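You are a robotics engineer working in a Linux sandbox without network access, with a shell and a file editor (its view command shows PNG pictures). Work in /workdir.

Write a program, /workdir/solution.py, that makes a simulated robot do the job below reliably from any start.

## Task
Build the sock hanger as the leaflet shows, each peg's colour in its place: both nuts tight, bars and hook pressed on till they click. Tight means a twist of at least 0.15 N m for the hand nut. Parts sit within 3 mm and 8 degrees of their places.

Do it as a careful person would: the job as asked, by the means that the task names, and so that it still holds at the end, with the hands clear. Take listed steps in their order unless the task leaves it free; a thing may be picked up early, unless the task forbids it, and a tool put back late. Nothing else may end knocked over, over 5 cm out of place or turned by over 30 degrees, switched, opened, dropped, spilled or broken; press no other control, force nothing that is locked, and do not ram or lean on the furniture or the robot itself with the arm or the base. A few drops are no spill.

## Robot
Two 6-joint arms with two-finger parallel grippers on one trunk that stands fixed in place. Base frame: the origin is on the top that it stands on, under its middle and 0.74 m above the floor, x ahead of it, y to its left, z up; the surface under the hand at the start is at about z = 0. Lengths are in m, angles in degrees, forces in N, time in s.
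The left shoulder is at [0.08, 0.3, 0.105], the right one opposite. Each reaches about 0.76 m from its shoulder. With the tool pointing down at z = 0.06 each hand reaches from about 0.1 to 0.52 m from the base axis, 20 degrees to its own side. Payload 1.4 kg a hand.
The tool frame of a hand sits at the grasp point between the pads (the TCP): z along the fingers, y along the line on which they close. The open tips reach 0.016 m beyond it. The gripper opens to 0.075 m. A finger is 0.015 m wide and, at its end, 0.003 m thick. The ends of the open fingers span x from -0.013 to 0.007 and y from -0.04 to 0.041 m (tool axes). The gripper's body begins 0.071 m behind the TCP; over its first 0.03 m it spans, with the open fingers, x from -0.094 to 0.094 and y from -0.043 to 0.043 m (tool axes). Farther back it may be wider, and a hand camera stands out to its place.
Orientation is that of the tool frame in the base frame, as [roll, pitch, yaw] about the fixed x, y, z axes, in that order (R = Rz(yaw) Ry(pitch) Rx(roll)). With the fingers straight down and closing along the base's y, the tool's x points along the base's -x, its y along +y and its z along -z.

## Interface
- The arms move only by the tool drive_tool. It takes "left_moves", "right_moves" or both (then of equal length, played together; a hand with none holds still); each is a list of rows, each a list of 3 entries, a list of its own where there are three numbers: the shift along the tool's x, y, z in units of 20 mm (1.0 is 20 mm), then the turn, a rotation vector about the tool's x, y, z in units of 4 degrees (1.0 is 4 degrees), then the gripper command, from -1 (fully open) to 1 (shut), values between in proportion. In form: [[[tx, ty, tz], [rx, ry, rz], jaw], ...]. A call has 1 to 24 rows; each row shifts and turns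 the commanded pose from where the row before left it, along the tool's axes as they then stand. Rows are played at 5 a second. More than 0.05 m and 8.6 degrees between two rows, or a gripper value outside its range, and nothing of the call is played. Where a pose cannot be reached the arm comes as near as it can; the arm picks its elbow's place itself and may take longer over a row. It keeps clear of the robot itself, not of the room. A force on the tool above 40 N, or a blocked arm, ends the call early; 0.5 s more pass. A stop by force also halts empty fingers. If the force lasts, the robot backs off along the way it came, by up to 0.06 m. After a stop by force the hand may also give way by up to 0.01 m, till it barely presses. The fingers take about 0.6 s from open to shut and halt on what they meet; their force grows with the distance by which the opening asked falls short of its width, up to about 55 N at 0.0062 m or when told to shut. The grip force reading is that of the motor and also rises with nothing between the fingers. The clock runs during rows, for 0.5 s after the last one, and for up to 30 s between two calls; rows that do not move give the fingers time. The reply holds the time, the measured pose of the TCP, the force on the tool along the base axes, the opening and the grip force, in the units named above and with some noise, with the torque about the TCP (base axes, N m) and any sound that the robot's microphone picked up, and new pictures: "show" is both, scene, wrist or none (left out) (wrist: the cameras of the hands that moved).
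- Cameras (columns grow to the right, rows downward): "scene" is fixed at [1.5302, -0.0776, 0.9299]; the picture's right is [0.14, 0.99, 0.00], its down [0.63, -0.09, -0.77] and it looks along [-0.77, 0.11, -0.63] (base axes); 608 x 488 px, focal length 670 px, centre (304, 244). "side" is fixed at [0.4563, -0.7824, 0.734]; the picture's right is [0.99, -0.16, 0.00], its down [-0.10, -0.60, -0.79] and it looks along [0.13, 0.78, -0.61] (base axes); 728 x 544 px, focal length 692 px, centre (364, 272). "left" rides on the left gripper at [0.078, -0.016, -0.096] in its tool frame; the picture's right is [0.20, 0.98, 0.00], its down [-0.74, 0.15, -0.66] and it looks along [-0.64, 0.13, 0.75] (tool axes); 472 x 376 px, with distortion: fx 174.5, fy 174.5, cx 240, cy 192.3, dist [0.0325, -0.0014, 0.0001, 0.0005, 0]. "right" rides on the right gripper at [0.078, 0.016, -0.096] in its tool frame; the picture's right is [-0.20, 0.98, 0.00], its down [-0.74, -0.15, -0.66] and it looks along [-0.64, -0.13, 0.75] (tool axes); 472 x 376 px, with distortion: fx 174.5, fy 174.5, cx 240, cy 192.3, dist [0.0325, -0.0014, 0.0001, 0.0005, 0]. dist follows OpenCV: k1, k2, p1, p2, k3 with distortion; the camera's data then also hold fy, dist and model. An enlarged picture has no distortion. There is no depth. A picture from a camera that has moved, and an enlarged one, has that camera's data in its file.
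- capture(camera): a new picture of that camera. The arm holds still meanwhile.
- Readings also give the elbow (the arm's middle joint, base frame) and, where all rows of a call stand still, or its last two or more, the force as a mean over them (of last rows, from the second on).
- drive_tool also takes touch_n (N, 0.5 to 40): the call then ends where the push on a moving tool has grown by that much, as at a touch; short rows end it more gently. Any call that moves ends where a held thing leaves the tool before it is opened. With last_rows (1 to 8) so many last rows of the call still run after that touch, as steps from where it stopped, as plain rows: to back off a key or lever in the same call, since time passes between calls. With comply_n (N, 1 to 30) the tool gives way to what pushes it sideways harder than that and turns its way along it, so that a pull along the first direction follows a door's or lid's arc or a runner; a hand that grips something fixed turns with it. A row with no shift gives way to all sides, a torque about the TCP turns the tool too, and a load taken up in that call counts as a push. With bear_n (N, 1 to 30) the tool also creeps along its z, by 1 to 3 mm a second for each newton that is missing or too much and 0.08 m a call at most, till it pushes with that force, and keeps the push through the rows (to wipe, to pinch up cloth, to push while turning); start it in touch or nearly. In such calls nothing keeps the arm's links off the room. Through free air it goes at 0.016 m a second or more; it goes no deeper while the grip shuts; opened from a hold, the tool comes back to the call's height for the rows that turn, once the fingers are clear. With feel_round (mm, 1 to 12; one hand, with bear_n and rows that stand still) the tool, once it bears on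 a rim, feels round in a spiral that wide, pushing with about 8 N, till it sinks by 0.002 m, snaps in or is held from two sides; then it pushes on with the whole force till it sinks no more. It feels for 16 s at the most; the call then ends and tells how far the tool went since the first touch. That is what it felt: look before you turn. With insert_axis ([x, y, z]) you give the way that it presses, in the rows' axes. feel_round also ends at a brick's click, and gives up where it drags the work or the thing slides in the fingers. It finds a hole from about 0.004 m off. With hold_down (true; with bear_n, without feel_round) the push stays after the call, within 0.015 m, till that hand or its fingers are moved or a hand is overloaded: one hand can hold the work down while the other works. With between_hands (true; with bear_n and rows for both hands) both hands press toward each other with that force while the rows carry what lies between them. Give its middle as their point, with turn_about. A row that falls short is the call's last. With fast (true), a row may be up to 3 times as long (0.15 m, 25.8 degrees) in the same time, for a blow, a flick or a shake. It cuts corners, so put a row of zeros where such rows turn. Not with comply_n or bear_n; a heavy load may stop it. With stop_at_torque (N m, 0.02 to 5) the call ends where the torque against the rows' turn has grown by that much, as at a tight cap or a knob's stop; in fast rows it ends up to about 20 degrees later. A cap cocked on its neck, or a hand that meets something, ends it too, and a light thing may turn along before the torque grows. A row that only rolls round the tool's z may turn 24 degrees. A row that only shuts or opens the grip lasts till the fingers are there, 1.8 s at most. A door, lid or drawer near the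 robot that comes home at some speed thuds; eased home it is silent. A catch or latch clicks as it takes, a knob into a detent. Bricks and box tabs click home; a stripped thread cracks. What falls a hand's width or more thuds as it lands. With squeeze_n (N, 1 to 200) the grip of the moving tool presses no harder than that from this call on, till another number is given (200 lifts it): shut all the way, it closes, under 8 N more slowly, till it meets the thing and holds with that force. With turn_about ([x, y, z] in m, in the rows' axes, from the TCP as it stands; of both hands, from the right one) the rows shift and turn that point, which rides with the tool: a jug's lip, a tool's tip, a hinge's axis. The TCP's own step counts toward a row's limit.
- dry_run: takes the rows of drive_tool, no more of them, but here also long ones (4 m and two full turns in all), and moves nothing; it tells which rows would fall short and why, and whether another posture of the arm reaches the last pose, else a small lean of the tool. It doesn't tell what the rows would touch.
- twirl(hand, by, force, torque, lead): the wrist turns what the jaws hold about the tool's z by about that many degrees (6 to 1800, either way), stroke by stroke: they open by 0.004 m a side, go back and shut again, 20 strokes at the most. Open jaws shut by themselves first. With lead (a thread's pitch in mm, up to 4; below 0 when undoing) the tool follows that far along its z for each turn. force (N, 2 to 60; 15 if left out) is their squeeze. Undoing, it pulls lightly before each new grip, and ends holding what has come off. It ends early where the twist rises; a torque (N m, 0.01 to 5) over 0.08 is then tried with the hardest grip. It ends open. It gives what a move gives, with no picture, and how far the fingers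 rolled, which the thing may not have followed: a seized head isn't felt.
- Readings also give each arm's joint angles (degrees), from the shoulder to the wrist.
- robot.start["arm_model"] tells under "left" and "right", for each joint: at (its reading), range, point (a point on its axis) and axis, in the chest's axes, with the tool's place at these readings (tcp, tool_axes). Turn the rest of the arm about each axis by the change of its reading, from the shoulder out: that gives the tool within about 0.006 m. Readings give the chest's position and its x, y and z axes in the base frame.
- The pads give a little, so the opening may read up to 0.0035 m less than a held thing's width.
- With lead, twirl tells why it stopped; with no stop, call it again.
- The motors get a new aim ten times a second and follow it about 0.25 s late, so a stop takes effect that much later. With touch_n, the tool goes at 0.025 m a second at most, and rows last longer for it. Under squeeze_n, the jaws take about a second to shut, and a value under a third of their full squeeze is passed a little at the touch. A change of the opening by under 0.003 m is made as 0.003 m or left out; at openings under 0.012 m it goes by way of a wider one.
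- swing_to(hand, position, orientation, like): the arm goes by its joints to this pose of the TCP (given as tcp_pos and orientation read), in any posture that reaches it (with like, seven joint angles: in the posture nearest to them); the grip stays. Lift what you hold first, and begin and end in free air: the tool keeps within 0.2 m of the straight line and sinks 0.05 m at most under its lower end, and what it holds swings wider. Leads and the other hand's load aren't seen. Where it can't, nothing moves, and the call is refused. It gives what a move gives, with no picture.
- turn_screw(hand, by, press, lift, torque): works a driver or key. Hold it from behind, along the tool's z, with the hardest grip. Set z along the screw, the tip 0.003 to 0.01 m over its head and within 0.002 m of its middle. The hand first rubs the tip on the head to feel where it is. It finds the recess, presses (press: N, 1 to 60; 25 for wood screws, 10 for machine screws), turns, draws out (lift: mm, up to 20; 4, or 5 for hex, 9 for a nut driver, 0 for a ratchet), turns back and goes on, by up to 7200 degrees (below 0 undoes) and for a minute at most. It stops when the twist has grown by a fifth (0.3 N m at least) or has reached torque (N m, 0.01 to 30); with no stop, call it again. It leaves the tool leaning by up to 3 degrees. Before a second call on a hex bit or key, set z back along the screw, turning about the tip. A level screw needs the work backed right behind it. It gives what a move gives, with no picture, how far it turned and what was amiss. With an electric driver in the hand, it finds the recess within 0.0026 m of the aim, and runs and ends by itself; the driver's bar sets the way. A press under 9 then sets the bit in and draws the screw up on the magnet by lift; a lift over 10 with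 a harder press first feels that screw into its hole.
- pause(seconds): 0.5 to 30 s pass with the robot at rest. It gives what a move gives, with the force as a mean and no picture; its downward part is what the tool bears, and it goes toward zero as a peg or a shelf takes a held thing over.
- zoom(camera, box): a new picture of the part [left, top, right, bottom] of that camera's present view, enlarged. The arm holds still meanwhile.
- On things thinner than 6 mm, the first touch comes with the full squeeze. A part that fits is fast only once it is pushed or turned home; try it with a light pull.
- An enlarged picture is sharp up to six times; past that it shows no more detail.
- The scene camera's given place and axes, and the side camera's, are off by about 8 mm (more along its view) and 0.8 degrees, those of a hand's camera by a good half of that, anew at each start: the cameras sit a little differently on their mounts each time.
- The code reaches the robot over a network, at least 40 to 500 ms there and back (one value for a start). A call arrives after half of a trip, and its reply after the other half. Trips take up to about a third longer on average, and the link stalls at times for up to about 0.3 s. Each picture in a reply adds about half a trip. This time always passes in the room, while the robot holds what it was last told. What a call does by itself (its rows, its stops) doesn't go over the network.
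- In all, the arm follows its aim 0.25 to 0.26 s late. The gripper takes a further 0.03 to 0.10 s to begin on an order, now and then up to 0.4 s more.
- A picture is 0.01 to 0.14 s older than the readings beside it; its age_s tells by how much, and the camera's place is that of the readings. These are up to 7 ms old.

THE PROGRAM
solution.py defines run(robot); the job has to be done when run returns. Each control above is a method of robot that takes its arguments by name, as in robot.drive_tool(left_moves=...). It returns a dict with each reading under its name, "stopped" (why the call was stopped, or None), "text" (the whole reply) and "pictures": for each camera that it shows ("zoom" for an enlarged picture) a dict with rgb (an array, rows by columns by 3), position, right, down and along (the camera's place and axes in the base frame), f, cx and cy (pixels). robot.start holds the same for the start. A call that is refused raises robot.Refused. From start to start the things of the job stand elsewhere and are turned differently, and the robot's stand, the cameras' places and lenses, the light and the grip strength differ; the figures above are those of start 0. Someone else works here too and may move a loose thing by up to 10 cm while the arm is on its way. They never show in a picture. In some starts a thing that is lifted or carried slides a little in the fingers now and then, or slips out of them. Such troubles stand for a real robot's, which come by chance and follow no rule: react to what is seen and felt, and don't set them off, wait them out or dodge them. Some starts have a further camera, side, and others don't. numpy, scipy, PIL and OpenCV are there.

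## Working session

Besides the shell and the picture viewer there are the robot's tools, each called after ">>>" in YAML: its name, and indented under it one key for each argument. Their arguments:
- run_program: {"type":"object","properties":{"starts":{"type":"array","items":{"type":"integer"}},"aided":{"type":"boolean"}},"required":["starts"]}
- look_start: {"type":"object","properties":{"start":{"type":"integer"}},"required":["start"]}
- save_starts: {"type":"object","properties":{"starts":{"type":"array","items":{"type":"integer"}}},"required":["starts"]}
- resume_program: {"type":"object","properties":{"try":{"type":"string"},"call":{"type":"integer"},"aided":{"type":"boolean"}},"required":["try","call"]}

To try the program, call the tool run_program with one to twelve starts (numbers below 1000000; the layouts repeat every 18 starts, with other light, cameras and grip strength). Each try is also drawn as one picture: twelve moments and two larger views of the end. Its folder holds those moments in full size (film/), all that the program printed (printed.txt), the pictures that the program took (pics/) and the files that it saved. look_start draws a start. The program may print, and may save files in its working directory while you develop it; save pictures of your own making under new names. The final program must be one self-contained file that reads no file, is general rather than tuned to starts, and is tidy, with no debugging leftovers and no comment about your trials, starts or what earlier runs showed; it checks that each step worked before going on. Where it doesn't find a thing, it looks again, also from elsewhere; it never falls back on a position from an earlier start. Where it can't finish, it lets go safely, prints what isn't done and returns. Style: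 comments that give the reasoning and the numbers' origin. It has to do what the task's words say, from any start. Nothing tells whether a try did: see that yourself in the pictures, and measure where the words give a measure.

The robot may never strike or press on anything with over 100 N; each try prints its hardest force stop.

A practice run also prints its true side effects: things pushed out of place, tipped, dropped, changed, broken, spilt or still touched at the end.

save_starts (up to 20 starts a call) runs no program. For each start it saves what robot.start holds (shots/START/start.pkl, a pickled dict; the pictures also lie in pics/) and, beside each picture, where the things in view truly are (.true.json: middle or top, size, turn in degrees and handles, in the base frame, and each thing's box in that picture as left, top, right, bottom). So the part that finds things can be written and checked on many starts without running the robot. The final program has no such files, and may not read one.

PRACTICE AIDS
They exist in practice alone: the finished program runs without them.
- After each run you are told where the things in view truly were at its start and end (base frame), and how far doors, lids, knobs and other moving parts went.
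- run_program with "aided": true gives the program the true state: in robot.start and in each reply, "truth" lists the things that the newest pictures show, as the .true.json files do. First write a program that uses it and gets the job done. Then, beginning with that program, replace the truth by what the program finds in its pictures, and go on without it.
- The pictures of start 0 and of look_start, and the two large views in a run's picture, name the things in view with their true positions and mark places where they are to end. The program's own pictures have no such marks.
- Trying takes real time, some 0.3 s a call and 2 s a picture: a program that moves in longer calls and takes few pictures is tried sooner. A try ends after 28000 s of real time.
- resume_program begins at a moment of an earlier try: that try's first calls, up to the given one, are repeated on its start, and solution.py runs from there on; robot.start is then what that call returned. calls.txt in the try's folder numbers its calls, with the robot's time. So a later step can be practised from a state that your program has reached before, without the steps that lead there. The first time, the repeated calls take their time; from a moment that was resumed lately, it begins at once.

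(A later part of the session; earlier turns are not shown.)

```bash
cd /workdir; cat src/30_vision.py; cat /tmp/r4.py; cat dev/refit.py
```

```text
# ---------------------------------------------------------------- fitting shapes to pictures

class Frame:
    """A pose that is known only so well (cov), perhaps riding on another frame."""

    def __init__(self, T, cov=None, parent=None, shape=None, name=''):
        self.T, self.cov, self.parent, self.shape, self.name = T, cov, parent, shape, name

    def world(self):
        return self.T if self.parent is None else self.parent.world() @ self.T

    def chain(self):
        return [self] + (self.parent.chain() if self.parent else [])


ROOM = Frame(np.eye(4))


def colour_features(rgb):
    """Log brightness and two chroma values; shading changes only the first."""
    rgb = np.asarray(rgb, np.float32) + 14  # the offset keeps the grain of dark areas small
    total = rgb.sum(-1)
    return np.stack([0.5 * np.log(total), 2.2 * (rgb[..., 0] - rgb[..., 2]) / total,
                     1.3 * (2 * rgb[..., 1] - rgb[..., 0] - rgb[..., 2]) / total], -1)


PAINT_FEATURES = colour_features(list(PAINT.values()))


def camera_pose(picture):
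    axes = np.array([picture['right'], picture['down'], picture['along']], float).T
    return pose(Rotation.from_matrix(axes).as_matrix(), picture['position'])


class View:
    """A picture without distortion, and the frame of the camera that took it."""

    def __init__(self, picture, eye):
        self.rgb, self.eye = np.asarray(picture['rgb']), eye
        self.f, self.centre = picture['f'], np.array([picture['cx'], picture['cy']]) - 0.5
        self.size = np.array(self.rgb.shape[1::-1])
        self.blurred, self.shades = {}, []

    def features(self, blur):
        if blur not in self.blurred:
            self.blurred[blur] = colour_features(cv2.GaussianBlur(self.rgb.astype(np.float32), (0, 0), blur))
        return self.blurred[blur]

    def pixels(self, points):
        local = apply(inv(self.eye.world()), points)
        return self.centre + self.f * local[..., :2] / np.maximum(local[..., 2:], 1e-3)

    def rays(self, pixels):
        flat = (np.asarray(pixels, float) - self.centre) / self.f
        return unit(np.concatenate([flat, np.ones_like(flat[..., :1])], -1)) @ self.eye.world()[:3, :3].T

    def shows(self, body):
        """Whether the ball round a body reaches into the picture."""
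        x, y, z = apply(inv(self.eye.world()) @ body.world(), body.shape.middle)
        low, high = -self.centre / self.f, (self.size - self.centre) / self.f
        inside = np.r_[(x, y) - low * z, high * z - (x, y)] / np.hypot(1, np.r_[low, high])
        return min(inside.min(), z) > -body.shape.radius

    def on_level(self, pixels, height):
        rays, origin = self.rays(pixels), self.eye.world()[:3, 3]
        return origin + rays * (height - origin[2]) / rays[..., 2:]


def first_hits(bodies, origin, rays, own=None, skip=None):
    distance, paint = np.full(len(rays), np.inf), np.full(len(rays), -1)
    for body in bodies:
        T = body.world()
        start = (origin - T[:3, 3]) @ T[:3, :3]
        to_middle = T[:3, :3] @ (body.shape.middle - start)
        beside = to_middle @ to_middle - np.maximum(rays @ to_middle, 0) ** 2
        near = np.nonzero(beside < body.shape.radius ** 2)[0]
        if len(near):
            d, p = body.shape.cast(start, rays[near] @ T[:3, :3], skip[near] if body is own else None)
            paint[near], distance[near] = np.where(d < distance[near], p, paint[near]), np.minimum(d, distance[near])
    return distance, paint


class Outline:
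    """Points along those edges of a body that a view should show, with the colour step
    that is to be expected across each."""

    def __init__(self, view, body, scene, spacing):
        self.view, self.body = view, body
        shape, to_body = body.shape, inv(body.world()) @ view.eye.world()
        eye, to_cam = to_body[:3, 3], inv(to_body)
        sight = (shape.a + shape.b) / 2 - eye
        front1, front2 = np.sum(shape.n1 * sight, 1) < 0, np.sum(shape.n2 * sight, 1) < 0
        edges = np.nonzero(shape.drawn & ((front1 != front2) | (front1 & shape.sharp)))[0]
        a, b = apply(to_cam, shape.a[edges]), apply(to_cam, shape.b[edges])

        # Cut the edges to the field of view, then space the points evenly in the picture.
        low, high = (4 - view.centre) / view.f, (view.size - 5 - view.centre) / view.f
        walls = np.array([[1, 0, -low[0]], [-1, 0, high[0]], [0, 1, -low[1]], [0, -1, high[1]], [0, 0, 1]]).T
        room_a, room_b = (p @ walls - [0, 0, 0, 0, 0.015] for p in (a, b))
        cut = room_a / np.where(room_a == room_b, 1e-12, room_a - room_b)
        t0, t1 = np.where(room_a < 0, cut, 0).max(1), np.where(room_b < 0, cut, 1).min(1)
        keep = (t0 < t1) & ~((room_a < 0) & (room_b < 0)).any(1)
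        edges, a, b, t0, t1 = edges[keep], a[keep], b[keep], t0[keep], t1[keep]
        a, b = a + t0[:, None] * (b - a), a + t1[:, None] * (b - a)
        length = view.f * np.linalg.norm(a[:, :2] / a[:, 2:] - b[:, :2] / b[:, 2:], axis=1)
        count = np.floor(length / spacing + (edges * 0.618) % 1).astype(int)
        which = np.repeat(np.arange(len(edges)), count)
        s = (np.arange(len(which)) - np.repeat(np.cumsum(count) - count, count) + 0.5) / count[which]
        s = s * a[which, 2] / (s * a[which, 2] + (1 - s) * b[which, 2])
        edge, t = edges[which], t0[which] + s * (t1 - t0)[which]

        # A rounded edge shows where the line of sight grazes it; a crease shows at its crest.
        run = shape.b[edge] - shape.a[edge]
        core = shape.a[edge] + t[:, None] * run
        crest = unit(shape.n1[edge] + shape.n2[edge])
        out = unit(np.cross(run, core - eye))
        out *= np.where(np.sum(out * crest, 1) < 0, -1, 1)[:, None]
        rim = (front1 != front2)[edge]
        bulge = np.where(rim[:, None], out, crest)
        local = core + shape.r[edge, None] * bulge
        sight = (local - eye) @ body.world()[:3, :3].T
        distance = np.linalg.norm(sight, axis=1)
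        behind, paint = first_hits(scene, view.eye.world()[:3, 3], unit(sight), body, shape.owner[edge])
        own = shape.paints[shape.owner[edge]]
        slack = 0.8 * MM + 1.5 * shape.r[edge]
        seen = (behind > distance - slack) & ~((behind < distance + slack) & (paint == own))

        # Shading can reverse a small step in brightness, but hardly a large one, nor one in hue.
        step = np.where((rim & (paint >= 0))[:, None], PAINT_FEATURES[paint] - PAINT_FEATURES[own], 0)
        step[:, 1:] = np.where((rim & (paint < 0))[:, None], -PAINT_FEATURES[own, 1:], step[:, 1:])
        hued = np.linalg.norm(step[:, 1:], axis=1) > 0.3
        step[:, 0] *= np.where(hued, 0.2, np.abs(step[:, 0]) > 0.3)
        step[~hued, 1:] = 0
        self.step = unit(step)[seen]
        self.plain = (rim & (paint != own))[seen]
        self.local, self.edge, self.t, self.bulge = local[seen], edge[seen], t[seen], bulge[seen]
        normal = (out @ to_cam[:3, :3].T)[seen]
        self.normal = unit(normal[:, :2])
        self.start = view.pixels(apply(body.world(), self.local))

    def offsets(self):
        """How far each point lies outside the place where it was drawn (pixels)."""
        return np.sum((self.view.pixels(apply(self.body.world(), self.local)) - self.start) * self.normal, 1)

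    def gradient(self):
        """The change of the offsets as the points move along the base axes."""
        eye = self.view.eye.world()
        cam = apply(inv(eye) @ self.body.world(), self.local)
        rate = np.c_[self.normal, -np.sum(self.normal * cam[:, :2], 1) / cam[:, 2]] * self.view.f / cam[:, 2:]
        return rate @ eye[:3, :3].T

    def jacobian(self, free):
        points, rate = apply(self.body.world(), self.local), self.gradient()
        out = np.zeros((len(points), 6 * len(free)))
        for i, frame in enumerate(free):
            sign = (frame in self.body.chain()) - (frame in self.view.eye.chain())
            if sign:
                T = frame.world()
                out[:, 6 * i:6 * i + 6] = sign * np.c_[rate @ T[:3, :3], np.cross(points - T[:3, 3], rate) @ T[:3, :3]]
        return out

    def profile(self, steps, pitch, blur):
        """How much the picture looks like each point's edge, at `steps` places to either side."""
        along = np.arange(-steps - 1, steps + 2) * pitch
        total = 0
        for aside in (-1.5, 0.0, 1.5):
            at = (self.start + aside * pitch * self.normal[:, ::-1] * (1, -1))[:, None] + along[:, None] * self.normal[:, None]
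            total = total + cv2.remap(self.view.features(blur), at.astype(np.float32), None, cv2.INTER_LINEAR,
                                      borderMode=cv2.BORDER_REPLICATE)
        slope = (total[:, 2:] - total[:, :-2]) * (blur + 0.7) / (6 * pitch)
        size = np.linalg.norm(slope, axis=2)
        agree = np.einsum('nsk,nk->ns', slope, self.step)
        known = self.step.any(1)[:, None]
        return np.where(known, np.clip(agree, 0, None) * 0.6 + 0.4 * size * (agree > 0), 0.6 * size)


def edge_score(strength):
    return strength / (strength + 0.04)  # a slope of 0.04 is a faint edge, some four times the grain


def edge_peaks(strength, pitch, most=4):
    """Places (pixels) and strengths of the best few edges in each profile."""
    mid, before, after = strength[:, 1:-1], strength[:, :-2], strength[:, 2:]
    peak = np.where((mid > before) & (mid >= after) & (mid > 0.012), mid, 0)
    best = np.argsort(-peak, 1)[:, :most]
    mid, before, after, peak = (np.take_along_axis(v, best, 1) for v in (mid, before, after, peak))
    fine = 0.5 * (before - after) / np.minimum(before - 2 * mid + after, -1e-9)
    return (best + 1 - strength.shape[1] // 2 + np.clip(fine, -0.5, 0.5)) * pitch, peak


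class Fit:
    """Moves the free frames, within their uncertainty, till the bodies' edges lie on edges
    in the views. `scene` is all that can hide them or lie behind them."""

    NOISE = 1.2  # pixels; more than an edge's scatter, since neighbouring points err alike

    def __init__(self, views, bodies, scene, free):
        self.views, self.bodies, self.scene, self.free = views, bodies, scene, free
        self.priors = [frame.T.copy() for frame in free]
        self.prior_cov = np.zeros((6 * len(free),) * 2)
        for i, frame in enumerate(free):
            self.prior_cov[6 * i:6 * i + 6, 6 * i:6 * i + 6] = frame.cov
        self.prior_info = np.linalg.inv(self.prior_cov)
        self.cov, self.outlines, self.matched = self.prior_cov, [], {}
        self.random = np.random.default_rng(0)

    def draw(self, spacing):
        drawn = []
        for view in self.views:
            scene = [body for body in self.scene + view.shades if view.shows(body)]
            drawn += [Outline(view, body, scene, spacing) for body in self.bodies if body in scene]
        self.outlines = [o for o in drawn if len(o.local)]
        return bool(self.outlines)

    def strayed(self):
        return np.concatenate([pose_step(prior, frame.T) for prior, frame in zip(self.priors, self.free)])

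    def move(self, step):
        for i, frame in enumerate(self.free):
            frame.T = step_pose(frame.T, step[6 * i:6 * i + 6])

    def jacobian(self):
        return np.concatenate([o.jacobian(self.free) for o in self.outlines])

    def search(self, scale):
        """Tries many poses at random and closes in on the best; this gets past wrong edges
        that would trap the refinement. Returns how widely it looked (pixels)."""
        if not self.draw(9):
            return 0.0
        J, cov = self.jacobian(), self.prior_cov * scale ** 2
        width = float(np.clip(3 * np.percentile(np.sqrt(np.sum(J @ cov * J, 1)), 80), 4, 90))
        pitch = max(1.0, width / 24)
        steps = int(width / pitch) + 2
        strength = np.concatenate([o.profile(steps, pitch, round(max(1.0, 0.7 * pitch), 1)) for o in self.outlines])
        some = self.random.permutation(len(J))[:500]
        J, score = (J[some] / pitch).astype(np.float32), edge_score(strength[some]).astype(np.float32)
        score -= score.mean(1, keepdims=True)
        score[:, [0, -1]] = 0
        mean, strayed, rows = np.zeros(len(cov)), self.strayed(), np.arange(len(J)) * score.shape[1]
        for soften in (3.0, 2.2, 1.6, 1.2, 0.9, 0.6, 0.4):
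            soft = cv2.GaussianBlur(score, (2 * int(3 * soften) + 3, 1), soften).ravel()
            trials = mean + self.random.standard_normal((1200, len(cov))) @ np.linalg.cholesky(cov).T
            at = np.clip(trials.astype(np.float32) @ J.T + steps + 0.5, 0, 2 * steps).astype(np.int32)
            far = np.sum((trials + strayed) @ self.prior_info * (trials + strayed), 1)
            best = trials[np.argsort(0.1 * far - soft[at + rows].sum(1))[:40]]
            mean, cov = best[:15].mean(0), 1.2 * np.cov(best.T) + 0.08 * cov
        self.move(mean)
        return width

    def refine(self, widths):
        """Least squares on the nearest likely edges, with an ever narrower idea of near."""
        self.matched = {}
        if not self.draw(6):
            return
        steps = int(2.5 * widths[0]) + 2
        place, strength = edge_peaks(np.concatenate([o.profile(steps, 1.0, 0.9) for o in self.outlines]), 1.0)
        merit = edge_score(strength) * np.sqrt(strength / np.maximum(strength[:, :1], 1e-9))
        rows = np.arange(len(place))
        for width in widths:
            J = self.jacobian()
            miss = place - np.concatenate([o.offsets() for o in self.outlines])[:, None]
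            likely = merit * np.exp(-0.5 * (miss / width) ** 2)
            pick = likely.argmax(1)
            miss, weight = miss[rows, pick], likely[rows, pick] / self.NOISE ** 2
            self.cov = np.linalg.inv(J.T * weight @ J + self.prior_info)
            self.move(self.cov @ (J.T @ (weight * miss) - self.prior_info @ self.strayed()))
        found = np.split((np.abs(miss) < 1.5) & (strength[rows, pick] > 0.02),
                         np.cumsum([len(o.local) for o in self.outlines])[:-1])
        self.matched = {(o.view, o.body): hit[o.plain] for o, hit in zip(self.outlines, found)}

    def solve(self, tries=1):
        """Further tries start from poses drawn at random, and the one that finds most edges counts."""
        results = []
        for attempt in range(tries):
            if attempt:
                self.undo()
                self.move(np.linalg.cholesky(self.prior_cov) @ self.random.standard_normal(len(self.prior_cov)))
            scale = 1.0
            while self.search(scale) > 14 and scale > 0.05:
                scale *= 0.35
            self.refine((4, 3, 2.5, 2))
            self.refine((2, 1.5, 1.2, 1, 1))
            results.append((self.rating(), [frame.T for frame in self.free], self.cov, self.matched))
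        _, Ts, self.cov, self.matched = best_of(results)
        for frame, T in zip(self.free, Ts):
            frame.T = T
        return self

    def support(self, body=None, view=None):
        """Which share of the expected outline was found, and how many points that is of."""
        hits = [hit for (v, b), hit in self.matched.items() if body in (None, b) and view in (None, v)]
        hits = np.concatenate(hits) if hits else np.zeros(0)
        return (float(hits.mean()) if len(hits) else 0.0), len(hits)

    def rating(self):
        support, count = self.support()
        return support * count / (count + 15)

    def shows(self, body=None, least=0.4, view=None):
        """Whether enough of an outline was found; the fewer its points, the less they tell against it."""
        support, count = self.support(body, view)
        return support > least - 1 / math.sqrt(count + 1)

    def agrees(self):
        """A right fit finds 0.6 to 0.9 of the outlines in each view, and a wrong one 0.45 at most."""
        return all(self.shows(least=0.55, view=view) for view in self.views)

    def cov_of(self, frame):
        i = 6 * self.free.index(frame)
        return self.cov[i:i + 6, i:i + 6]

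    def undo(self):
        for frame, prior in zip(self.free, self.priors):
            frame.T = prior.copy()

exec(open('/workdir/dev/refit.py').read())
Fit.solve=_solve
def insist(self,body,covs):
    view,results=self.views[0],[]
    for body.cov in covs:
        self.undo()
        fit=Fit(self.views,self.bodies,self.scene,self.free); fit.random=self.random
        fit.solve()
        J=np.concatenate([o.jacobian(self.free) for o in fit.outlines if (o.view,o.body)!=(view,body)])
        alone=Fit([view],[body],self.scene,self.free); alone.random=self.random
        alone.prior_info=fit.prior_info+0.1*J.T@J
        alone.prior_cov=np.linalg.inv(alone.prior_info)
        alone.solve(3)
        fit.refine((4,3,2.5,2)); fit.refine((2,1.5,1.2,1,1))
        results.append((alone.rating()*.5+fit.support(body)[0]+fit.rating(),alone.support(),fit.support(body,view),fit.support(body,self.views[1]),in_hand(body,p0)))
    return results
for run,ks in (('049_start19',(164,165,166)),('049_start29',(345,349)),('045_start0',(164,166,177,193)),('045_start7',(164,166)),('044_start13',(217,220,231)),('046_start18',(306,308)),('045_start17',(170,172)),('049_start482345',(158,))):
  for k in ks:
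    views,bodies,scene,free,part=rebuild(run,k); p0=part.T.copy(); part.cov=spread(1,1)
    fit=Fit(views,bodies,scene,free); wide=slid(part,5,9)+spread(1,1)
    res=insist(fit,part,[spread(1,1)]+4*[wide])
    print(run,k)
    for r in sorted(res,key=lambda r:-r[0]): print('    %s %.2f alone %.2f/%d hand %.2f/%d fixed %.2f/%d'%('N' if r is res[0] else ' ',r[0],*r[1],*r[2],*r[3]),r[4].round(1))
"""Rebuilds a logged fit with a held part, at its priors."""
exec(open('/workdir/dev/replay.py').read())
_R={}
def rebuild(run,k):
    if run not in _R:
        _R.clear(); r=Replay(run); _R[run]=(r,Job(Spy(r)))
    r,c=_R[run]; F=r.fits[k]; st=F['strayed'].reshape(-1,6)
    side=F['free'][0][0]; hand=Frame(F['arms'][side][1],spread(2,0.4),name=side)
    frames=[]; fi=li=pa=0; tray=spine=None
    tcp=hand.T[:3,3]
    held=min((SHAPES[b[0]].gap(apply(inv(b[1]),tcp[None]),0.1)[0],i) for i,b in enumerate(F['bodies']) if b[3] and b[0] in KIT_LIST[1:])[1]
    for i,(name,T,fitted,free) in enumerate(F['bodies']):
        par=ROOM
        if name=='palm': sh=c.arms[pa].palm.shape; par=hand if c.arms[pa].side==side else ROOM; pa+=1
        elif name=='finger': sh=FINGER_SHAPES[(-1,1)[fi%2]]; par=hand if c.arms[fi//2].side==side else ROOM; fi+=1
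        elif name=='link': sh=LINK_SHAPES[li%len(LINK_SHAPES)]; li+=1
        elif name=='foot': sh=FOOT_SHAPE
        elif name=='trunk': sh=TRUNK_SHAPE
        else:
            sh=SHAPES[name]
            par=hand if i==held else ROOM if name in('tray','leaflet') else spine if spine is not None and name!='spine' and T[2,3]>0.08 else tray
        f=Frame(inv(par.world())@T,None,par,sh,name); f.fitted,f.isfree=fitted,free; frames.append(f)
        if name=='tray': tray=f
        if name=='spine': spine=f
    views=[]; free=[hand]
    for j,(call,pic,eye) in enumerate(F['views']):
        own=np.linalg.norm(eye[:3,3]-tcp)<0.2
        e=Frame(inv(hand.T)@eye,None,hand) if own else Frame(eye,spread((0.6,0.6,2),0.04))
        views.append(View(dict(pic,rgb=rgb(r.files[call])),e))
    for name,T,sd in F['free'][1:]:
        free.append(next(f for f in [v.eye for v in views]+frames if f.name==name and np.allclose(f.world(),T,atol=1e-7)))
    for f,s in zip(free,st): f.T=f.T@inv(step_pose(np.eye(4),s))
    part=frames[held]
    for f in free:
        if f is spine: f.cov=spine_doubt(part)
        elif f is tray: f.cov=spread((0.2,0.2,1.4),0.05)
        elif f.cov is None: f.cov=spread(0.2,(0.1,0.1,0.25))
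    return views,[f for f in frames if f.fitted],frames,free,part
def in_hand(part,prior):
    """Change of the part at the TCP, in tool axes."""
    return pose_step(np.eye(4),part.T@inv(prior))*MMD
```

```bash
cd /workdir; cat src/60_arm.py
```

```text
# ---------------------------------------------------------------- the arms

class Trouble(Exception):
    """A step did not work out."""


class Camera:
    def __init__(self, name, picture, frame):
        self.name, self.frame = name, frame
        self.f, self.centre = picture['f'], np.array([picture['cx'], picture['cy']])
        self.size = np.array(np.shape(picture['rgb'])[1::-1])

    def box_round(self, points):
        """The part of the picture that holds these points, in the picture's own shape."""
        local = apply(inv(self.frame.world()), points)
        pixels = np.clip(self.centre + self.f * local[:, :2] / np.maximum(local[:, 2:], 0.01), 0, self.size)
        half = self.size / 2 * np.clip(np.max(np.ptp(pixels, axis=0) / self.size), 1 / 6, 1)
        middle = np.clip((pixels.min(0) + pixels.max(0)) / 2, half, self.size - half)
        return [int(round(v)) for v in (*(middle - half), *(middle + half))]


class Arm:
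    """Joint vectors come in three kinds: as aimed (`aim`), as read (`q`), and as they truly are.
    Friction parts the first two; offsets, sag and play part the last two."""

    STIFFNESS = np.array([80, 80, 80, 10, 10, 10])  # N m a radian, from pressing on the mat
    MASSES = np.array([1.3, 0.85, 0.8, 0.8])  # kg, rough: the three links and the hand
    # How far a joint's aim is ahead of it, when it comes to rest going back and going forth.
    LAG = np.array([[-0.25, -1.3, -0.7, -0.64, -0.37, -0.25], [0.25, 0.75, 0.42, 0.22, 0.31, 0.25]]) * DEG
    BAND = (LAG[1] - LAG[0]) / 2
    SCATTER = np.array([0.1, 0.13, 0.4, 0.38, 0.1, 0.1]) * DEG  # how much that differs from move to move
    BASE, OFFSET, SAG, SLACK, PLAY = (slice(i, i + 6) for i in range(0, 30, 6))
    SLACK_SIZE = np.array([0.135, 0.01, 0.01, 0.01, 0.06, 0.05]) * DEG  # weight takes it up in the middle joints
    PLAY_SIZE = np.array([0.1, 0.15, 0.2, 0.3, 0.25, 0.25]) * DEG
    ERROR_SIZES = np.r_[np.array([14, 8, 4]) * MM, np.array([0.4, 0.5, 1]) * DEG, np.array([0.5, 0.7, 0.7, 3, 1.8, 2.8]) * DEG,
                        np.array([0.01, 0.1, 0.15, 0.8, 0.8, 0.8]) * DEG, 0.5 * SLACK_SIZE, PLAY_SIZE]

    def __init__(self, robot, side):
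        start, self.robot, self.side = robot.start, robot, side
        self.kin = Kinematics(start['arm_model'][side], start['chest position'])
        if side == 'right':
            self.kin.low[0] = -48 * DEG  # any farther, the hand is past the table's edge, among things that aren't mapped
        self.errors, self.slack = np.zeros(30), np.zeros(6)
        self.errors[self.SLACK] = self.SLACK_SIZE
        self.errors[self.SAG] = np.array([0, 0.1, 0.15, 0.6, 0.6, 0.6]) * DEG
        self.lag, self.lag_var = self.LAG.copy(), np.tile(0.3 * self.BAND, (2, 1)) ** 2

        self.hand = Frame(self.tool_reading(start), name=side)
        self.told_mount = inv(self.hand.T) @ camera_pose(start['pictures'][side])
        self.camera = Camera(side, start['pictures'][side], Frame(self.told_mount.copy(), spread(5, 0.5), self.hand))
        self.palm = Frame(np.eye(4), None, self.hand, palm_shape(self.told_mount), 'palm')
        self.palm_skin = self.palm.shape.skin(16 * MM)
        self.extremes = np.concatenate([self.palm.shape.solids[0].corners[4:], self.palm.shape.solids[-1].corners[::2]])
        self.fingers = [Frame(np.eye(4), None, self.hand, FINGER_SHAPES[s], 'finger') for s in (-1, 1)]
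        self.links = [Frame(np.eye(4), shape=shape, name='link') for shape in LINK_SHAPES]
        self.foot = Frame(shift(*self.kin.base), shape=FOOT_SHAPE, name='foot')
        self.aim, self.jaw, self.load, self.held = None, -1.0, None, 0.0
        self.bear()

        # The hand is degrees off its reading; yet pointing down straight ahead, its tips are off by millimetres only.
        self.q = self.seen_at = self.kin.joints(self.hand.T) * (0, 1, 1, 1, 0, 0)
        cov, rates = np.diag(self.ERROR_SIZES ** 2), self.error_rates()[:3]
        self.cov = self.first_cov = cov - cov @ rates.T @ np.linalg.solve(rates @ cov @ rates.T + (7 * MM) ** 2 * np.eye(3), rates @ cov)
        self.strayed = 0.0
        self.read(start)

    def bodies(self):
        return [self.palm] + self.fingers + self.links

    # --- where the hand truly is

    def bear(self, force=(0, 0, 0), point=(0, 0, 0)):
        """From now on the joints are aimed so as to stand a force (base axes) at a point of the tool."""
        self.outer = np.array(force, float), np.array(point, float)

    def outer_torques(self, q):
        force, point = self.outer
        return force @ self.kin.jacobian(q, apply(self.kin.tool(q), point))[:3]

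    def strength(self, q, point):
        """How hard a point of the tool can press down. A joint that is aimed 23 degrees past its place
        counts as blocked, and the robot stops at 40 N, which its reading reaches some newtons early."""
        levers = self.kin.jacobian(q, apply(self.kin.tool(q), point))[2]
        return min(34.0, 20 * DEG / np.abs(levers / self.STIFFNESS).max())

    def torques(self, q):
        T, points, axes = self.kin.chain(q)
        centres = np.r_[(points[1:4] + points[2:5]) / 2, [apply(T, (-0.035, 0, -0.1))]]
        weights = np.einsum('jk,jmk->jm', axes, np.cross(centres - points[:, None], -9.81 * UP)) * self.MASSES
        return np.sum(weights * (np.arange(4) >= np.array([0, 0, 1, 2, 3, 3])[:, None]), 1) + self.outer_torques(q)

    def bend(self, q, way=0):
        """True joints less read ones. In its gear's slack a joint lags the way that it last went."""
        return (self.errors[self.OFFSET] + self.errors[self.PLAY] + self.errors[self.SAG] * self.torques(q)
                - self.errors[self.SLACK] * np.where(way, way, self.slack))

    def base(self):
        return step_pose(shift(*self.kin.base), self.errors[self.BASE]) @ shift(*-self.kin.base)

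    def joints(self, tools=None):
        """True joints for true tool poses (the present one if left out)."""
        return self.kin.joints(inv(self.base()) @ (self.hand.T if tools is None else tools))

    def reading_for(self, true, way=0):
        return true - self.bend(true - self.bend(self.q), way)

    def error_rates(self):
        """How the hand moves, along its own axes, with each of the errors."""
        true = self.q + self.bend(self.q)
        T, J = self.kin.tool(true), self.kin.jacobian(true)
        base = np.eye(6)
        base[:3, 3:] = np.cross(np.eye(3), T[:3, 3] - self.kin.base).T
        return np.kron(np.eye(2), T[:3, :3].T) @ np.c_[base, J, J * self.torques(self.q), -J * self.slack, J]

    def set_joints(self, q):
        # What the other errors leave over holds for some 20 degrees round the posture of the last look.
        strayed = max(self.strayed, np.abs(q - self.seen_at).max())
        scale = np.ones(30)
        scale[self.PLAY] = kept = math.exp((self.strayed - strayed) / (20 * DEG))
        moved = np.abs(q - self.q).max() > 0.1 * DEG
        self.errors, self.cov, self.strayed = self.errors * scale, self.cov * np.outer(scale, scale), strayed
        self.cov[self.PLAY, self.PLAY] += np.diag(self.PLAY_SIZE ** 2) * (1 - kept ** 2 + 0.04 * moved)
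        self.slack = np.clip(self.slack + (q - self.q) / self.SLACK_SIZE, -1, 1)
        self.q = q
        self.place()

    def place(self):
        T, points, axes = self.kin.chain(self.q + self.bend(self.q))
        H = self.error_rates()
        self.hand.T, self.hand.cov = self.base() @ T, H @ self.cov @ H.T + spread(0.05, 0.02)
        for link, a, b in zip(self.links, points[1:], points[2:]):
            link.T = self.base() @ pose(np.c_[np.cross(axes[1], unit(b - a)), axes[1], unit(b - a)], a)

    def learn_place(self, before, cov):
        """Takes a fitted pose of the hand (it was thought at `before`) into the errors."""
        gain = self.cov @ self.error_rates().T @ np.linalg.inv(self.hand.cov)
        fitted = self.hand.T
        self.cov = self.cov - gain @ (self.hand.cov - cov) @ gain.T
        self.errors = self.errors + gain @ pose_step(before, fitted)
        self.place()
        self.errors[self.PLAY] += np.nan_to_num(self.joints(fitted) - self.joints())
        self.seen_at, self.strayed = self.q, 0.0
        self.place()

    def trust(self, cov):
        self.cov = cov
        self.place()

    def tool_reading(self, reply):
        angles = Rotation.from_euler('xyz', reply[self.side + '_orientation'], degrees=True)
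        return pose(angles.as_matrix(), reply[self.side + '_tcp_pos'])

    def read(self, reply):
        # The tool's pose is told ten times finer than the joint angles are.
        q = self.kin.joints(self.tool_reading(reply))
        told = self.kin.from_reading(reply[self.side + '_joint angles'])
        self.set_joints(q if np.all(np.abs(q - told) < 0.5 * DEG) else told)
        self.width, self.force = reply[self.side + '_grip_width'], np.array(reply[self.side + '_wrist_force'])
        self.torque = np.array(reply[self.side + '_wrist_torque'])
        for finger, side in zip(self.fingers, (-1, 1)):
            finger.T = shift(y=side * self.width / 2)

    # --- the arm as an obstacle

    def skin(self, opening):
        return np.concatenate([self.palm_skin] + [FINGER_SKINS[s] + (0, s * opening / 2, 0) for s in (-1, 1)])

    def layout(self, joints):
        """Tool poses, and points along the links, for a batch of true joints."""
        tools, points, _ = self.kin.chain(joints)
        parts = np.linspace(0, 1, 6)[:, None, None, None]
        along = points[:, 1:4] + parts * (points[:, 2:5] - points[:, 1:4])
        return self.base() @ tools, apply(self.base(), np.moveaxis(along, 0, 1).reshape(len(tools), -1, 3))

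    # --- moving

    def raised(self, T, height):
        """A tool pose lifted by the shoulder alone. Unlike a straight lift, this is never out of reach."""
        out, base = unit((apply(T, -TCP_FROM_WRIST) - self.kin.base) * (1, 1, 0)), shift(*self.kin.base)
        return base @ pose(rot_exp(np.cross(out, UP) * height / (out @ (T[:3, 3] - self.kin.base)))) @ inv(base) @ T

    def hover(self, T, back=8 * MM):
        """Where the open fingers are clear of what they hold at T; a finger that is underneath has to be drawn out."""
        return T @ shift(z=-0.03) if abs(T[2, 1]) > 0.45 else self.raised(T @ shift(z=-back), 0.022)

    def aim_for(self, q, way=0):
        """The aim that brings the readings to q, for joints that come moving this way (-1, 0 or 1)."""
        back, forth = self.lag
        return q + (back + forth + way * (forth - back)) / 2 - self.outer_torques(q) / self.STIFFNESS

    def learn_lag(self, before, way):
        """Each joint that was sent one way shows how far it trails that way (a Kalman filter for each)."""
        self.lag_var += min(1.0, 0.003 + np.abs(self.q - before).max() / (60 * DEG)) * (0.15 * self.BAND) ** 2
        if self.aim is not None:
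            gain = self.lag_var / (self.lag_var + self.SCATTER ** 2) * (np.array([[-1], [1]]) == way)
            miss = np.clip(self.aim - self.aim_for(self.q, way), -3 * self.SCATTER, 3 * self.SCATTER)
            self.lag = np.clip(self.lag + gain * miss, self.LAG - self.BAND, self.LAG + self.BAND)
            self.lag_var *= 1 - gain

    def swing(self, aim):
        """Sets the joints' aim outright, whatever it was before."""
        T = self.kin.tool(aim)
        reply = self.robot.swing_to(hand=self.side, position=T[:3, 3].tolist(), like=self.kin.to_reading(aim),
                                    orientation=Rotation.from_matrix(T[:3, :3]).as_euler('xyz', degrees=True).tolist())
        self.aim = aim
        return self.took(reply)

    def regain_aim(self):
        """Rows start from the aim, so a lost one is set anew; failing that, it is close to the readings."""
        if self.aim is None:
            with contextlib.suppress(self.robot.Refused):
                self.swing(self.aim_for(self.q))
        if self.aim is None:
            self.aim = self.aim_for(self.q)

    def took(self, reply):
        self.read(reply)
        if reply['stopped'] or any(key.startswith(self.side + ' hand out of reach') for key in reply):
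            self.aim = None  # the robot has changed the aim, and doesn't tell to what
        if self.load is not None and ('left the tool' in str(reply['stopped']) or self.width < min(2 * MM, self.held - MM)):
            part, self.load = self.load, None
            part.T, part.parent = part.world(), ROOM
            self.bear()
            raise Trouble(f'the {part.name} slipped from the fingers')
        return reply

    def nudge(self, T, free=True):
        """One step to a tool pose, each joint aimed past its mark by what friction holds back.
        A joint that is right already is aimed at its place, where friction keeps it."""
        true = self.joints(T)
        if self.kin.margin(true) < -6 * DEG:
            raise Trouble(f'out of the {self.side} arm\'s reach')
        before, step = self.q, self.reading_for(true) - self.q
        way = np.sign(step) * (np.abs(step) > 0.3 * self.SCATTER)
        try:
            reply = self.swing(self.aim_for(self.reading_for(true, way), way))
        except self.robot.Refused as refusal:
            raise Trouble(f'the {self.side} arm would not move ({refusal})')
        self.learn_lag(before, way * free)
        return reply

    def settle(self, T, within=1.5 * MM, tries=6):
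        """Nudges till the TCP is this close to a pose along each axis; every step scatters a little."""
        for _ in range(tries):
            turn = np.linalg.norm(pose_step(self.hand.T, T)[3:])
            if np.all(np.abs(T[:3, 3] - self.hand.T[:3, 3]) < within) and turn < 1.5 * DEG:
                break
            self.nudge(T)

    def play(self, aims, **options):
        """Plays joint aims as rows; an aim that is the present one holds still."""
        self.regain_aim()
        aims = list(aims)
        while True:
            tools = self.kin.tool(np.array([self.aim] + aims))
            steps = [np.round(pose_step(a, b), 9) for a, b in zip(tools, tools[1:])]
            long = [np.linalg.norm(s[:3]) > 0.049 or np.linalg.norm(s[3:]) > 8.5 * DEG for s in steps]
            if not any(long):
                break
            i = long.index(True)
            aims.insert(i, (([self.aim] + aims)[i] + aims[i]) / 2)
        rows = [[(s[:3] / 0.02).tolist(), (s[3:] / (4 * DEG)).tolist(), float(self.jaw)] for s in steps]
        for first in range(0, len(rows), 24):
            try:
                reply = self.robot.drive_tool(**{self.side + '_moves': rows[first:first + 24]}, **options)
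            except self.robot.Refused as refusal:
                raise Trouble(f'the {self.side} arm would not move ({refusal})')
            self.aim = aims[:first + 24][-1]
            self.took(reply)
            if self.aim is None:
                break
        return reply

    def follow(self, path, pace=1.0, free=True, **options):
        """Goes along a dense path of true joints, easing in and out."""
        tools = self.kin.tool(path)
        steps = np.array([pose_step(a, b) for a, b in zip(tools, tools[1:])])
        cost = np.maximum(np.linalg.norm(steps[:, :3], axis=1) / 0.038, np.linalg.norm(steps[:, 3:], axis=1) / (6.5 * DEG))
        done = np.r_[0, np.cumsum(np.maximum(cost, np.abs(np.diff(path, axis=0)).max(1) / (9 * DEG)) + 1e-9)] / pace
        count = 2
        while True:
            speed = np.minimum(1, np.minimum(0.45 * np.arange(1, count + 1), 0.3 * np.arange(count, 0, -1)))
            if speed.sum() >= done[-1]:
                break
            count += 1
        marks = np.cumsum(speed) / speed.sum() * done[-1]
        before, way, aims = self.q, np.zeros(6), []
        stuck = before
        for true in np.transpose([np.interp(marks, done, column) for column in path.T]):
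            want = self.reading_for(true)
            way = np.where(np.abs(want - stuck) > 0.15 * DEG, np.sign(want - stuck), way)
            stuck = np.where(np.abs(want - stuck) > 0.15 * DEG, want, stuck)
            aims.append(np.clip(self.aim_for(self.reading_for(true, way), way), self.kin.low, self.kin.high))
        reply = self.play(aims, **options)
        self.slack = np.where(way, way, self.slack)
        self.place()
        self.learn_lag(before, way * free)
        return reply

    def line(self, A, B):
        """True joints along the straight way between two tool poses."""
        step = pose_step(A, B)
        count = int(max(np.linalg.norm(step[:3]) / 0.012, np.linalg.norm(step[3:]) / (3 * DEG))) + 2
        return self.joints(np.array([step_pose(A, part * step) for part in np.linspace(0, 1, count)]))

    def slide(self, T, pace=0.6, **options):
        path = self.line(self.hand.T, T)
        if self.kin.margin(path).min() < -6 * DEG:
            raise Trouble(f'out of the {self.side} arm\'s reach')
        return self.follow(path, pace, **options)

    def set_jaws(self, opening, squeeze=None):
        self.jaw = float(np.clip(1 - 2 * opening / FULL_OPENING, -1, 1))
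        self.regain_aim()
        return self.play([self.aim], **({'squeeze_n': squeeze} if squeeze else {}))
```

```bash
cd /workdir; cat src/75_finding.py | sed -n 1,260p
```

```text
# ---------------------------------------------------------------- finding things

def paint_distance(features, paint):
    """How unlike a paint each colour is, in standard deviations. Shade and sheen change the
    brightness and the saturation much, but the hue hardly at all."""
    nominal = PAINT_FEATURES[paint]
    vivid = np.linalg.norm(nominal[..., 1:], axis=-1)
    hue, off = unit(nominal[..., 1:]), features - nominal * (1, 0.8, 0.8)
    along = np.sum(off[..., 1:] * hue, -1)
    across = np.linalg.norm(off[..., 1:] - along[..., None] * hue, axis=-1)
    return np.sqrt((off[..., 0] / (0.11 + 0.28 * vivid)) ** 2 + (along / (0.05 + 0.18 * vivid)) ** 2 + (across / 0.05) ** 2)


class Clues:
    """A view at a third of its size, beside what the known things would look like in it."""

    def __init__(self, view, known=()):
        self.view, self.features = view, view.features(1.0)[1::3, 1::3]
        grid = np.stack(np.meshgrid(*(np.arange(1, size, 3) for size in view.size)), -1)
        self.rays = view.rays(grid.reshape(-1, 2))
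        self.depth, self.paint = np.full(grid.shape[:2], np.inf), np.full(grid.shape[:2], -1)
        self.explain(list(known) + view.shades)
        mat = self.paint == PAINTS.index('mat')
        if mat.mean() > 0.02:  # the mat is a neutral grey, so it shows the camera's colour cast
            self.features = self.features - np.median(self.features[mat] - PAINT_FEATURES[self.paint[mat]], 0) * np.float32([0, 1, 1])

    def explain(self, bodies):
        depth, paint = (hit.reshape(self.depth.shape) for hit in first_hits(bodies, self.view.eye.world()[:3, 3], self.rays))
        self.paint, self.depth = np.where(depth < self.depth, paint, self.paint), np.minimum(depth, self.depth)

    def seek(self, paint):
        """Rates each pixel, from -1 to 1, for showing this paint rather than what is known to be there."""
        paint = PAINTS.index(paint)
        known = np.where(self.paint < 0, 2.5, np.minimum(paint_distance(self.features, self.paint), 3))
        for ground in ('mat', 'table'):  # these shine, so they are compared with themselves, as a whole and nearby
            mask = self.paint == PAINTS.index(ground)
            if mask.any():
                blur = self.view.f / 3 * 0.02 / np.median(self.depth[mask])
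                near = cv2.GaussianBlur(np.dstack([self.features, mask]) * mask[..., None], (0, 0), blur)[mask]
                usual = np.array(np.broadcast_arrays(np.median(self.features[mask], 0), near[:, :3] / near[:, 3:]))
                known[mask] = np.minimum(np.linalg.norm(self.features[mask] - usual, axis=2).min(0) / 0.07, 3)
        self.rating = np.clip(np.maximum(known, 1.2) - np.maximum(paint_distance(self.features, paint), 1.2), -0.4, 1)
        alike = cv2.dilate((self.paint == paint).astype(np.uint8), np.ones((3, 3))) > 0
        self.rating[alike] = np.minimum(self.rating[alike], 0)
        wide = cv2.GaussianBlur(self.rating, (0, 0), self.view.f / 3 * 0.025 / np.median(self.depth[self.paint >= 0]))
        self.rating -= np.clip(2 * wide - 0.3, 0, np.maximum(self.rating, 0))  # no part is as big as a table or an arm
        # Seen at a glance of under 20 degrees, the mat glares and things show only their shaded sides.
        self.rating *= np.clip(-5 * self.rays[:, 2] - 1.3, 0.1, 1).reshape(self.rating.shape).astype(np.float32)

    def rate(self, points):
        """The rating at each point, or 0 where it can't be seen."""
        local = apply(inv(self.view.eye.world()), points).astype(np.float32)
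        at = np.floor((self.view.centre + 0.5 + self.view.f * local[..., :2] / np.maximum(local[..., 2:], 0.01)) / 3).astype(int)
        inside = np.all((at >= 0) & (at < self.rating.shape[::-1]), -1)
        column, row = np.moveaxis(at * inside[..., None], -1, 0)
        return self.rating[row, column] * (inside & (np.linalg.norm(local, axis=-1) < self.depth[row, column] + 4 * MM))


def merits(clues, Ts, points, weights=1.0):
    """How well the views agree with a thing's points, for each of a batch of its poses."""
    out = []
    for batch in np.array_split(Ts, len(Ts) // 4000 + 1):
        placed = points @ batch[:, :3, :3].transpose(0, 2, 1) + batch[:, None, :3, 3]
        out.append(sum(clue.rate(placed) for clue in clues))
    return np.mean(np.concatenate(out) * weights, 1)


def likeness(clues, Ts, name):
    """The merits of poses of a part. Its lit side tells most: in the shade, grey is as dark as the mat."""
    points, normals = CORES[name]
    lit = np.clip(Ts[:, 2, :3] @ normals.T + 0.25, 0, 1)
    return merits(clues, Ts, points, lit / lit.mean(1, keepdims=True))


def apart(places, merit, distance, most):
    """Indices of the best places, no two of them close together."""
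    picks, left = [], np.argsort(-merit)
    while len(left) and len(picks) < most:
        picks.append(left[0])
        left = left[np.linalg.norm(places[left] - places[left[0]], axis=1) > distance]
    return picks


def core_points(shape, count=120):
    """Points just under the surface of a shape, and the way out from each."""
    points = np.random.default_rng(0).uniform(shape.low, shape.high, (40000, 3))
    points = points[np.abs(shape.gap(points) + 1.2 * MM) < 0.7 * MM][:count]
    return points, unit(shape.gap(points[:, None] + 2.5 * MM * np.eye(3)) - shape.gap(points[:, None] - 2.5 * MM * np.eye(3)))


def patch(x, y, counts):
    """Points (m) of a grid over a level oblong (mm), and points 15 mm outside its rim."""
    xs, ys = (np.linspace(low + 15, high - 15, count) for (low, high), count in zip((x, y), counts))
    inside = [(a, b, 0) for a in xs for b in ys]
    outside = [(a, b, 0) for a in xs for b in (y[0] - 15, y[1] + 15)] + [(a, b, 0) for a in (x[0] - 15, x[1] + 15) for b in ys]
    return np.array(inside + outside) * MM, np.r_[np.ones(len(inside)), -np.ones(len(outside))]


def bar_marks():
    """Patches on each long face of a bar, at the hub and at the eyes: the face's normal, nine points of the
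    patch and then six on the shank beside it, and whether the patch is a hole."""
    for normal, y in itertools.product(turns(1, np.arange(4) * 90 * DEG)[:, :, 2], (-BAR_EYE, 0, BAR_EYE)):
        flank, across = abs(normal[0]) > 0.5, np.cross(normal, (0, 1, 0))
        depth, shank = ((9.85 if y else 8.5), 6.45) if flank else (BEAM / 2, BEAM / 2)
        rows = [(depth, y + k * (4 if y else 2)) for k in (-1, 0, 1)] + [(shank, 0.72 * y + k * (3 if y else 16)) for k in (-1, 1)]
        points = [out * normal + (0, along, BEAM / 2) + k * across for out, along in rows for k in (-2, 0, 2)]
        yield normal, np.array(points) * MM, not flank and (y != 0 or normal[2] < 0)


BAR_MARKS = list(bar_marks())
PAGE = LEAFLET_BOARD @ pose(rot_z(math.pi) @ rot_x(90 * DEG))  # x to the reader's right, y up the page
SEATS = {'spine': [shift(z=SPINE_TOP * MM)],
         **dict.fromkeys(COLOURS, [shift(x * MM, k * RACK_PITCH * MM, RACK_TOP * MM) for x in RACK_ROWS for k in range(-2, 3)])}
KIT_LIST = ['spine'] + 4 * ['blue'] + 4 * ['yellow'] + 2 * ['red'] + 4 * ['bar'] + 2 * ['nut'] + ['hook', 'post']
RESTS = np.array([np.eye(3), rot_x(math.pi), rot_x(90 * DEG), rot_x(-90 * DEG), rot_y(90 * DEG), rot_y(-90 * DEG)])
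CELL = 3 * MM
CELLS = np.stack(np.meshgrid(np.arange(-0.5, 0.47, CELL), np.arange(-0.36, 0.19, CELL), [0.0], indexing='ij'), -1)[:, :, 0]
ON_MAT = np.all(np.abs(CELLS[..., :2]) < (0.37, 0.128), -1)
UNKNOWN_SHAPE = Shape([box(about(0, 740), about(0, 255), (0, SPINE_TOP + STUD_HEIGHT), 'clear', lines='none')])
# Postures with the hand off the tray and over the bare table, against which the black fingers show well.
ASIDE = {'left': [np.array([swing, -20, 95, 72, 0, 0]) * DEG for swing in (60, 40)],
         'right': [np.array([-40, -25, 75, pitch, yaw, 0]) * DEG for pitch, yaw in ((76, 0), (60, -15), (60, 15))]}
ACROSS = np.array([-8, -25, 70, 76, 32, 100]) * DEG  # the left hand then overlooks the space between the arms, from 0.4 m up
CORES = {name: core_points(SHAPES[name]) for name in KIT_LIST}
EYES = [[(x, BAR_EYE), (x, -BAR_EYE), (-x, BAR_EYE), (-x, -BAR_EYE)] for x in TENONS[::-1]] + [[(SPINE_EYE, 0), (-SPINE_EYE, 0)]]
PLAN_MIDDLE, PLAN_SCALE = np.array([100.8, 44.6]), 0.364
PART_PAINTS = {'spine': 'white', 'bar': 'teal', 'nut': 'orange', 'post': 'grey', 'hook': 'white', **{c: c for c in COLOURS}}


def spine_doubt(part=None):
    """The spine has little play in its cradle, but the weight of one peg rolls it by up to 6 degrees."""
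    if part is not None and part.name in COLOURS:
        return spread((0.5, 0.7, 0.7), (2.5, 0.15, 0.1))
    return spread((0.5, 0.3, 0.4), (0.4, 0.15, 0.1))


class Finder(Cell):
    def named(self, name, parent):
        return [thing for thing in self.things if thing.name == name and thing.parent is parent]

    # --- looking

    def sight(self, camera, part):
        """How many points of a part's outline a fixed camera would show, enlarged."""
        width, height = 6 * camera.size
        picture = {'rgb': np.broadcast_to(0, (height, width, 3)), 'f': 6 * camera.f, 'cx': width / 2, 'cy': height / 2}
        return Outline(View(picture, camera.frame), part, self.scene(), 6).plain.sum()

    def look(self, arm, region, free=(), witness=None, cameras=1, pressed=False, attempts=4):
        """Fits the hand and the free things to its camera's view of a region, and to the views of
        the fixed cameras that show most of the `witness`: the one lacks depth, the others detail."""
        fixed = [] if witness is None else sorted(self.fixed, key=lambda camera: -self.sight(camera, witness))[:cameras]
        steady = [] if pressed else self.kit()
        bodies = [thing for thing in self.things if thing in steady or set(thing.chain()) & set(free)]
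        shots = [(camera, np.r_[region, apply(witness.world(), witness.shape.corners)]) for camera in fixed]
        return self.fit([(arm.camera, region)] + shots, list(free), bodies, attempts)

    def lookout(self, arm, point, earlier=()):
        """A pose of the hand, well clear of things, from which its camera sees a point past the
        fingers; if it can be, from another side than from the `earlier` places."""
        outward = math.atan2(*(point - arm.kin.base)[1::-1])
        best, others = (-math.inf, None), [body for body in self.scene() if body not in arm.bodies()]
        for turn, tilt, distance in itertools.product((0, -30, 30, -60, 60), (0, 15, 30, 45, 60), (0.25, 0.33, 0.42, 0.55)):
            rot = pointing(outward + turn * DEG, tilt * DEG)
            sight = rot @ rot_y(-17 * DEG)[:, 2]  # the middle of what the hand leaves free of the picture
            place = point - distance * sight
            T = pose(rot, place - rot @ arm.camera.frame.T[:3, 3])
            joints = arm.joints(T)[None]
            if arm.kin.margin(joints) < 8 * DEG:
                continue
            hidden = first_hits(others, place, unit(cube(point, 0.015) - place))[0] < distance - 0.04
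            again = sum(max(0, sight @ unit(point - other)) ** 12 for other in earlier)
            merit = -8 * distance - abs(turn) / 100 - 4 * hidden.mean() - 4 * again
            if merit > best[0] and self.gaps(arm, joints, 0.03, self.other(arm).bodies(), reach=0.04).min() > 0.035:
                best = (merit, T)
        return best

    # --- the tray and the leaflet

    def standing_places(self, clues, face, size, counts, most):
        """The likeliest poses of a big thing that stands on the table within the arms' reach and
        turns an oblong face to the camera."""
        points, weights = patch(*size, counts)
        points, clues = apply(face, points), [clues]
        x, y, yaw = np.reshape(np.meshgrid(np.arange(0.1, 0.8, 0.03), np.arange(-0.6, 0.7, 0.03), np.arange(0, 360, 8) * DEG), (3, -1))
        Ts = poses(turns(2, yaw), np.c_[x, y, 0 * x])
        Ts = Ts[np.sum((Ts @ face)[:, :3, 2] * unit(clues[0].view.eye.world()[:3, 3] - Ts[:, :3, 3]), 1) > 0.15]
        for size in (1, 0.6, 0.3):
            best = Ts[np.argsort(-merits(clues, Ts, points, weights))[:300]]
            jitter = self.random.standard_normal((15, 300, 3)) * size
            Ts = (best @ poses(turns(2, jitter[..., 2] * 3 * DEG), jitter * (0.012, 0.012, 0))).reshape(-1, 4, 4)
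        ends = np.c_[Ts[:, :2, 3], 0.2 * Ts[:, :2, 0]]
        return Ts[apart(ends, merits(clues, Ts, points, weights), 0.02, most)]

    def find_tray(self, camera):
        """The mat is a dark oblong on the light table; the holders on it tell its ends apart."""
        clues = Clues(self.snap(camera))
        clues.rating = np.clip((np.percentile(clues.features[..., 0], 85) - 0.22 - clues.features[..., 0]) / 0.1, -1, 1)
        tray, told, best = Frame(np.eye(4), standing(10, 1.5), None, SHAPES['tray'], 'tray'), camera.frame.T, (0.45, None)
        for T in self.standing_places(clues, np.eye(4), (about(0, 740), about(0, 255)), (10, 4), 2):
            for turn in (0, math.pi):
                tray.T = T @ pose(rot_z(turn))
                support = Fit([clues.view], [tray], self.scene() + [tray], [camera.frame, tray]).solve().support()[0]
                best = best_of([best, (support, tray.T, camera.frame.T)])
                camera.frame.T = told
        say('tray', camera.name, best[0])
        return None if best[1] is None else best[1:]

    def find_leaflet(self, cameras, least, guesses=()):
        """The page is light and has print all over it. From behind, it is found only near one of the guesses."""
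        clues = [Clues(self.snap(camera), self.stand) for camera in cameras]
        for clue in clues:
            light = clue.view.features(0.6)[..., 0]
            paper = cv2.morphologyEx(light, cv2.MORPH_CLOSE, np.ones((7, 7)))
            near = clue.view.f * 0.02 / np.linalg.norm(clue.view.eye.world()[:3, 3] - self.tray.T[:3, 3])
            ink = cv2.GaussianBlur(((paper - light > 0.06) & (paper > np.percentile(light, 85) - 0.15)).astype(np.float32), (0, 0), near)
            clue.rating = np.clip(np.minimum((paper - np.percentile(light, 85) + 0.2) / 0.08, ink / 0.04 - 1), -1, 1)[1::3, 1::3]
        leaflet, best = Frame(np.eye(4), standing(15, 4), None, SHAPES['leaflet'], 'leaflet'), (least, None)
        pages = [self.standing_places(clue, PAGE, (about(0, LEAFLET_WIDTH), (0, LEAFLET_SLOPE)), (7, 5), 10) for clue in clues]
        for leaflet.T in itertools.chain(guesses, *pages):
            support, count = Fit([clue.view for clue in clues], [leaflet], self.scene() + [leaflet], [leaflet]).solve().support()
            best = best_of([best, (support * min(1, count / 100), leaflet.T)])
        say('leaflet', best[0])
        if best[1] is not None:
            self.leaflet = self.add('leaflet', best[1])
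        return best[1] is not None

    def look_across(self):
        """Takes the left hand to a place from where it sees the leaflet's page; the tray calibrates it there."""
        left = self.arms[0]
        self.travel(left, ACROSS, 0.02)
        self.keep(self.fit([(left.camera, None)], [], self.kit()))
        return [left.camera] + self.fixed

    def pin_to_robot(self):
        """The fixed cameras' places are told to some 2 cm. The arms' feet, whose places are
        exact, show by how much they, and with them the tray, have to be shifted."""
        robot = Frame(shift(*self.tray.T[:2, 3]), standing(20, 0.8))
        feet = [Frame(inv(robot.T) @ arm.foot.T, None, robot, FOOT_SHAPE) for arm in self.arms]
        scene = self.things + feet + [body for arm in self.arms for body in arm.bodies()]
        for camera in self.fixed:
            view = self.snap(camera, cube(self.arms[0].foot.T[:3, 3] * (1, 1, 0), (0.09, 0.15, 0.02)))
            fit = Fit([view], feet, scene, [robot]).solve(24)
            say('pin', *fit.support(), fit.strayed() * MMD)
            if fit.support()[0] > 0.68:  # a foot shows some 0.9 of its outline; slid along itself, it still finds 0.6
                break
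            fit.undo()
        for frame in self.things + [camera.frame for camera in self.fixed]:
            frame.T = fit.priors[0] @ inv(robot.T) @ frame.T

    def read_colours(self, camera):
        """The pegs' colours for each group of eyes, from the leaflet's view from above."""
        spots = [apply(self.leaflet.T @ PAGE, [(np.array(eye) * PLAN_SCALE + PLAN_MIDDLE + (dx, dy)).tolist() + [0]
                                               for eye in eyes for dx in (-1, 1) for dy in (-2, 2)] * np.full(3, MM))
                 for eyes in EYES]
        view = self.snap(camera, np.concatenate([cube(spot, 0.02) for spot in np.concatenate(spots)]))
        seen = [cv2.remap(view.features(0.8), view.pixels(points)[None].astype(np.float32), None, cv2.INTER_LINEAR) for points in spots]
        unlike = {order: [np.median(paint_distance(features, PAINTS.index(paint))) for features, paint in zip(seen, order)]
```

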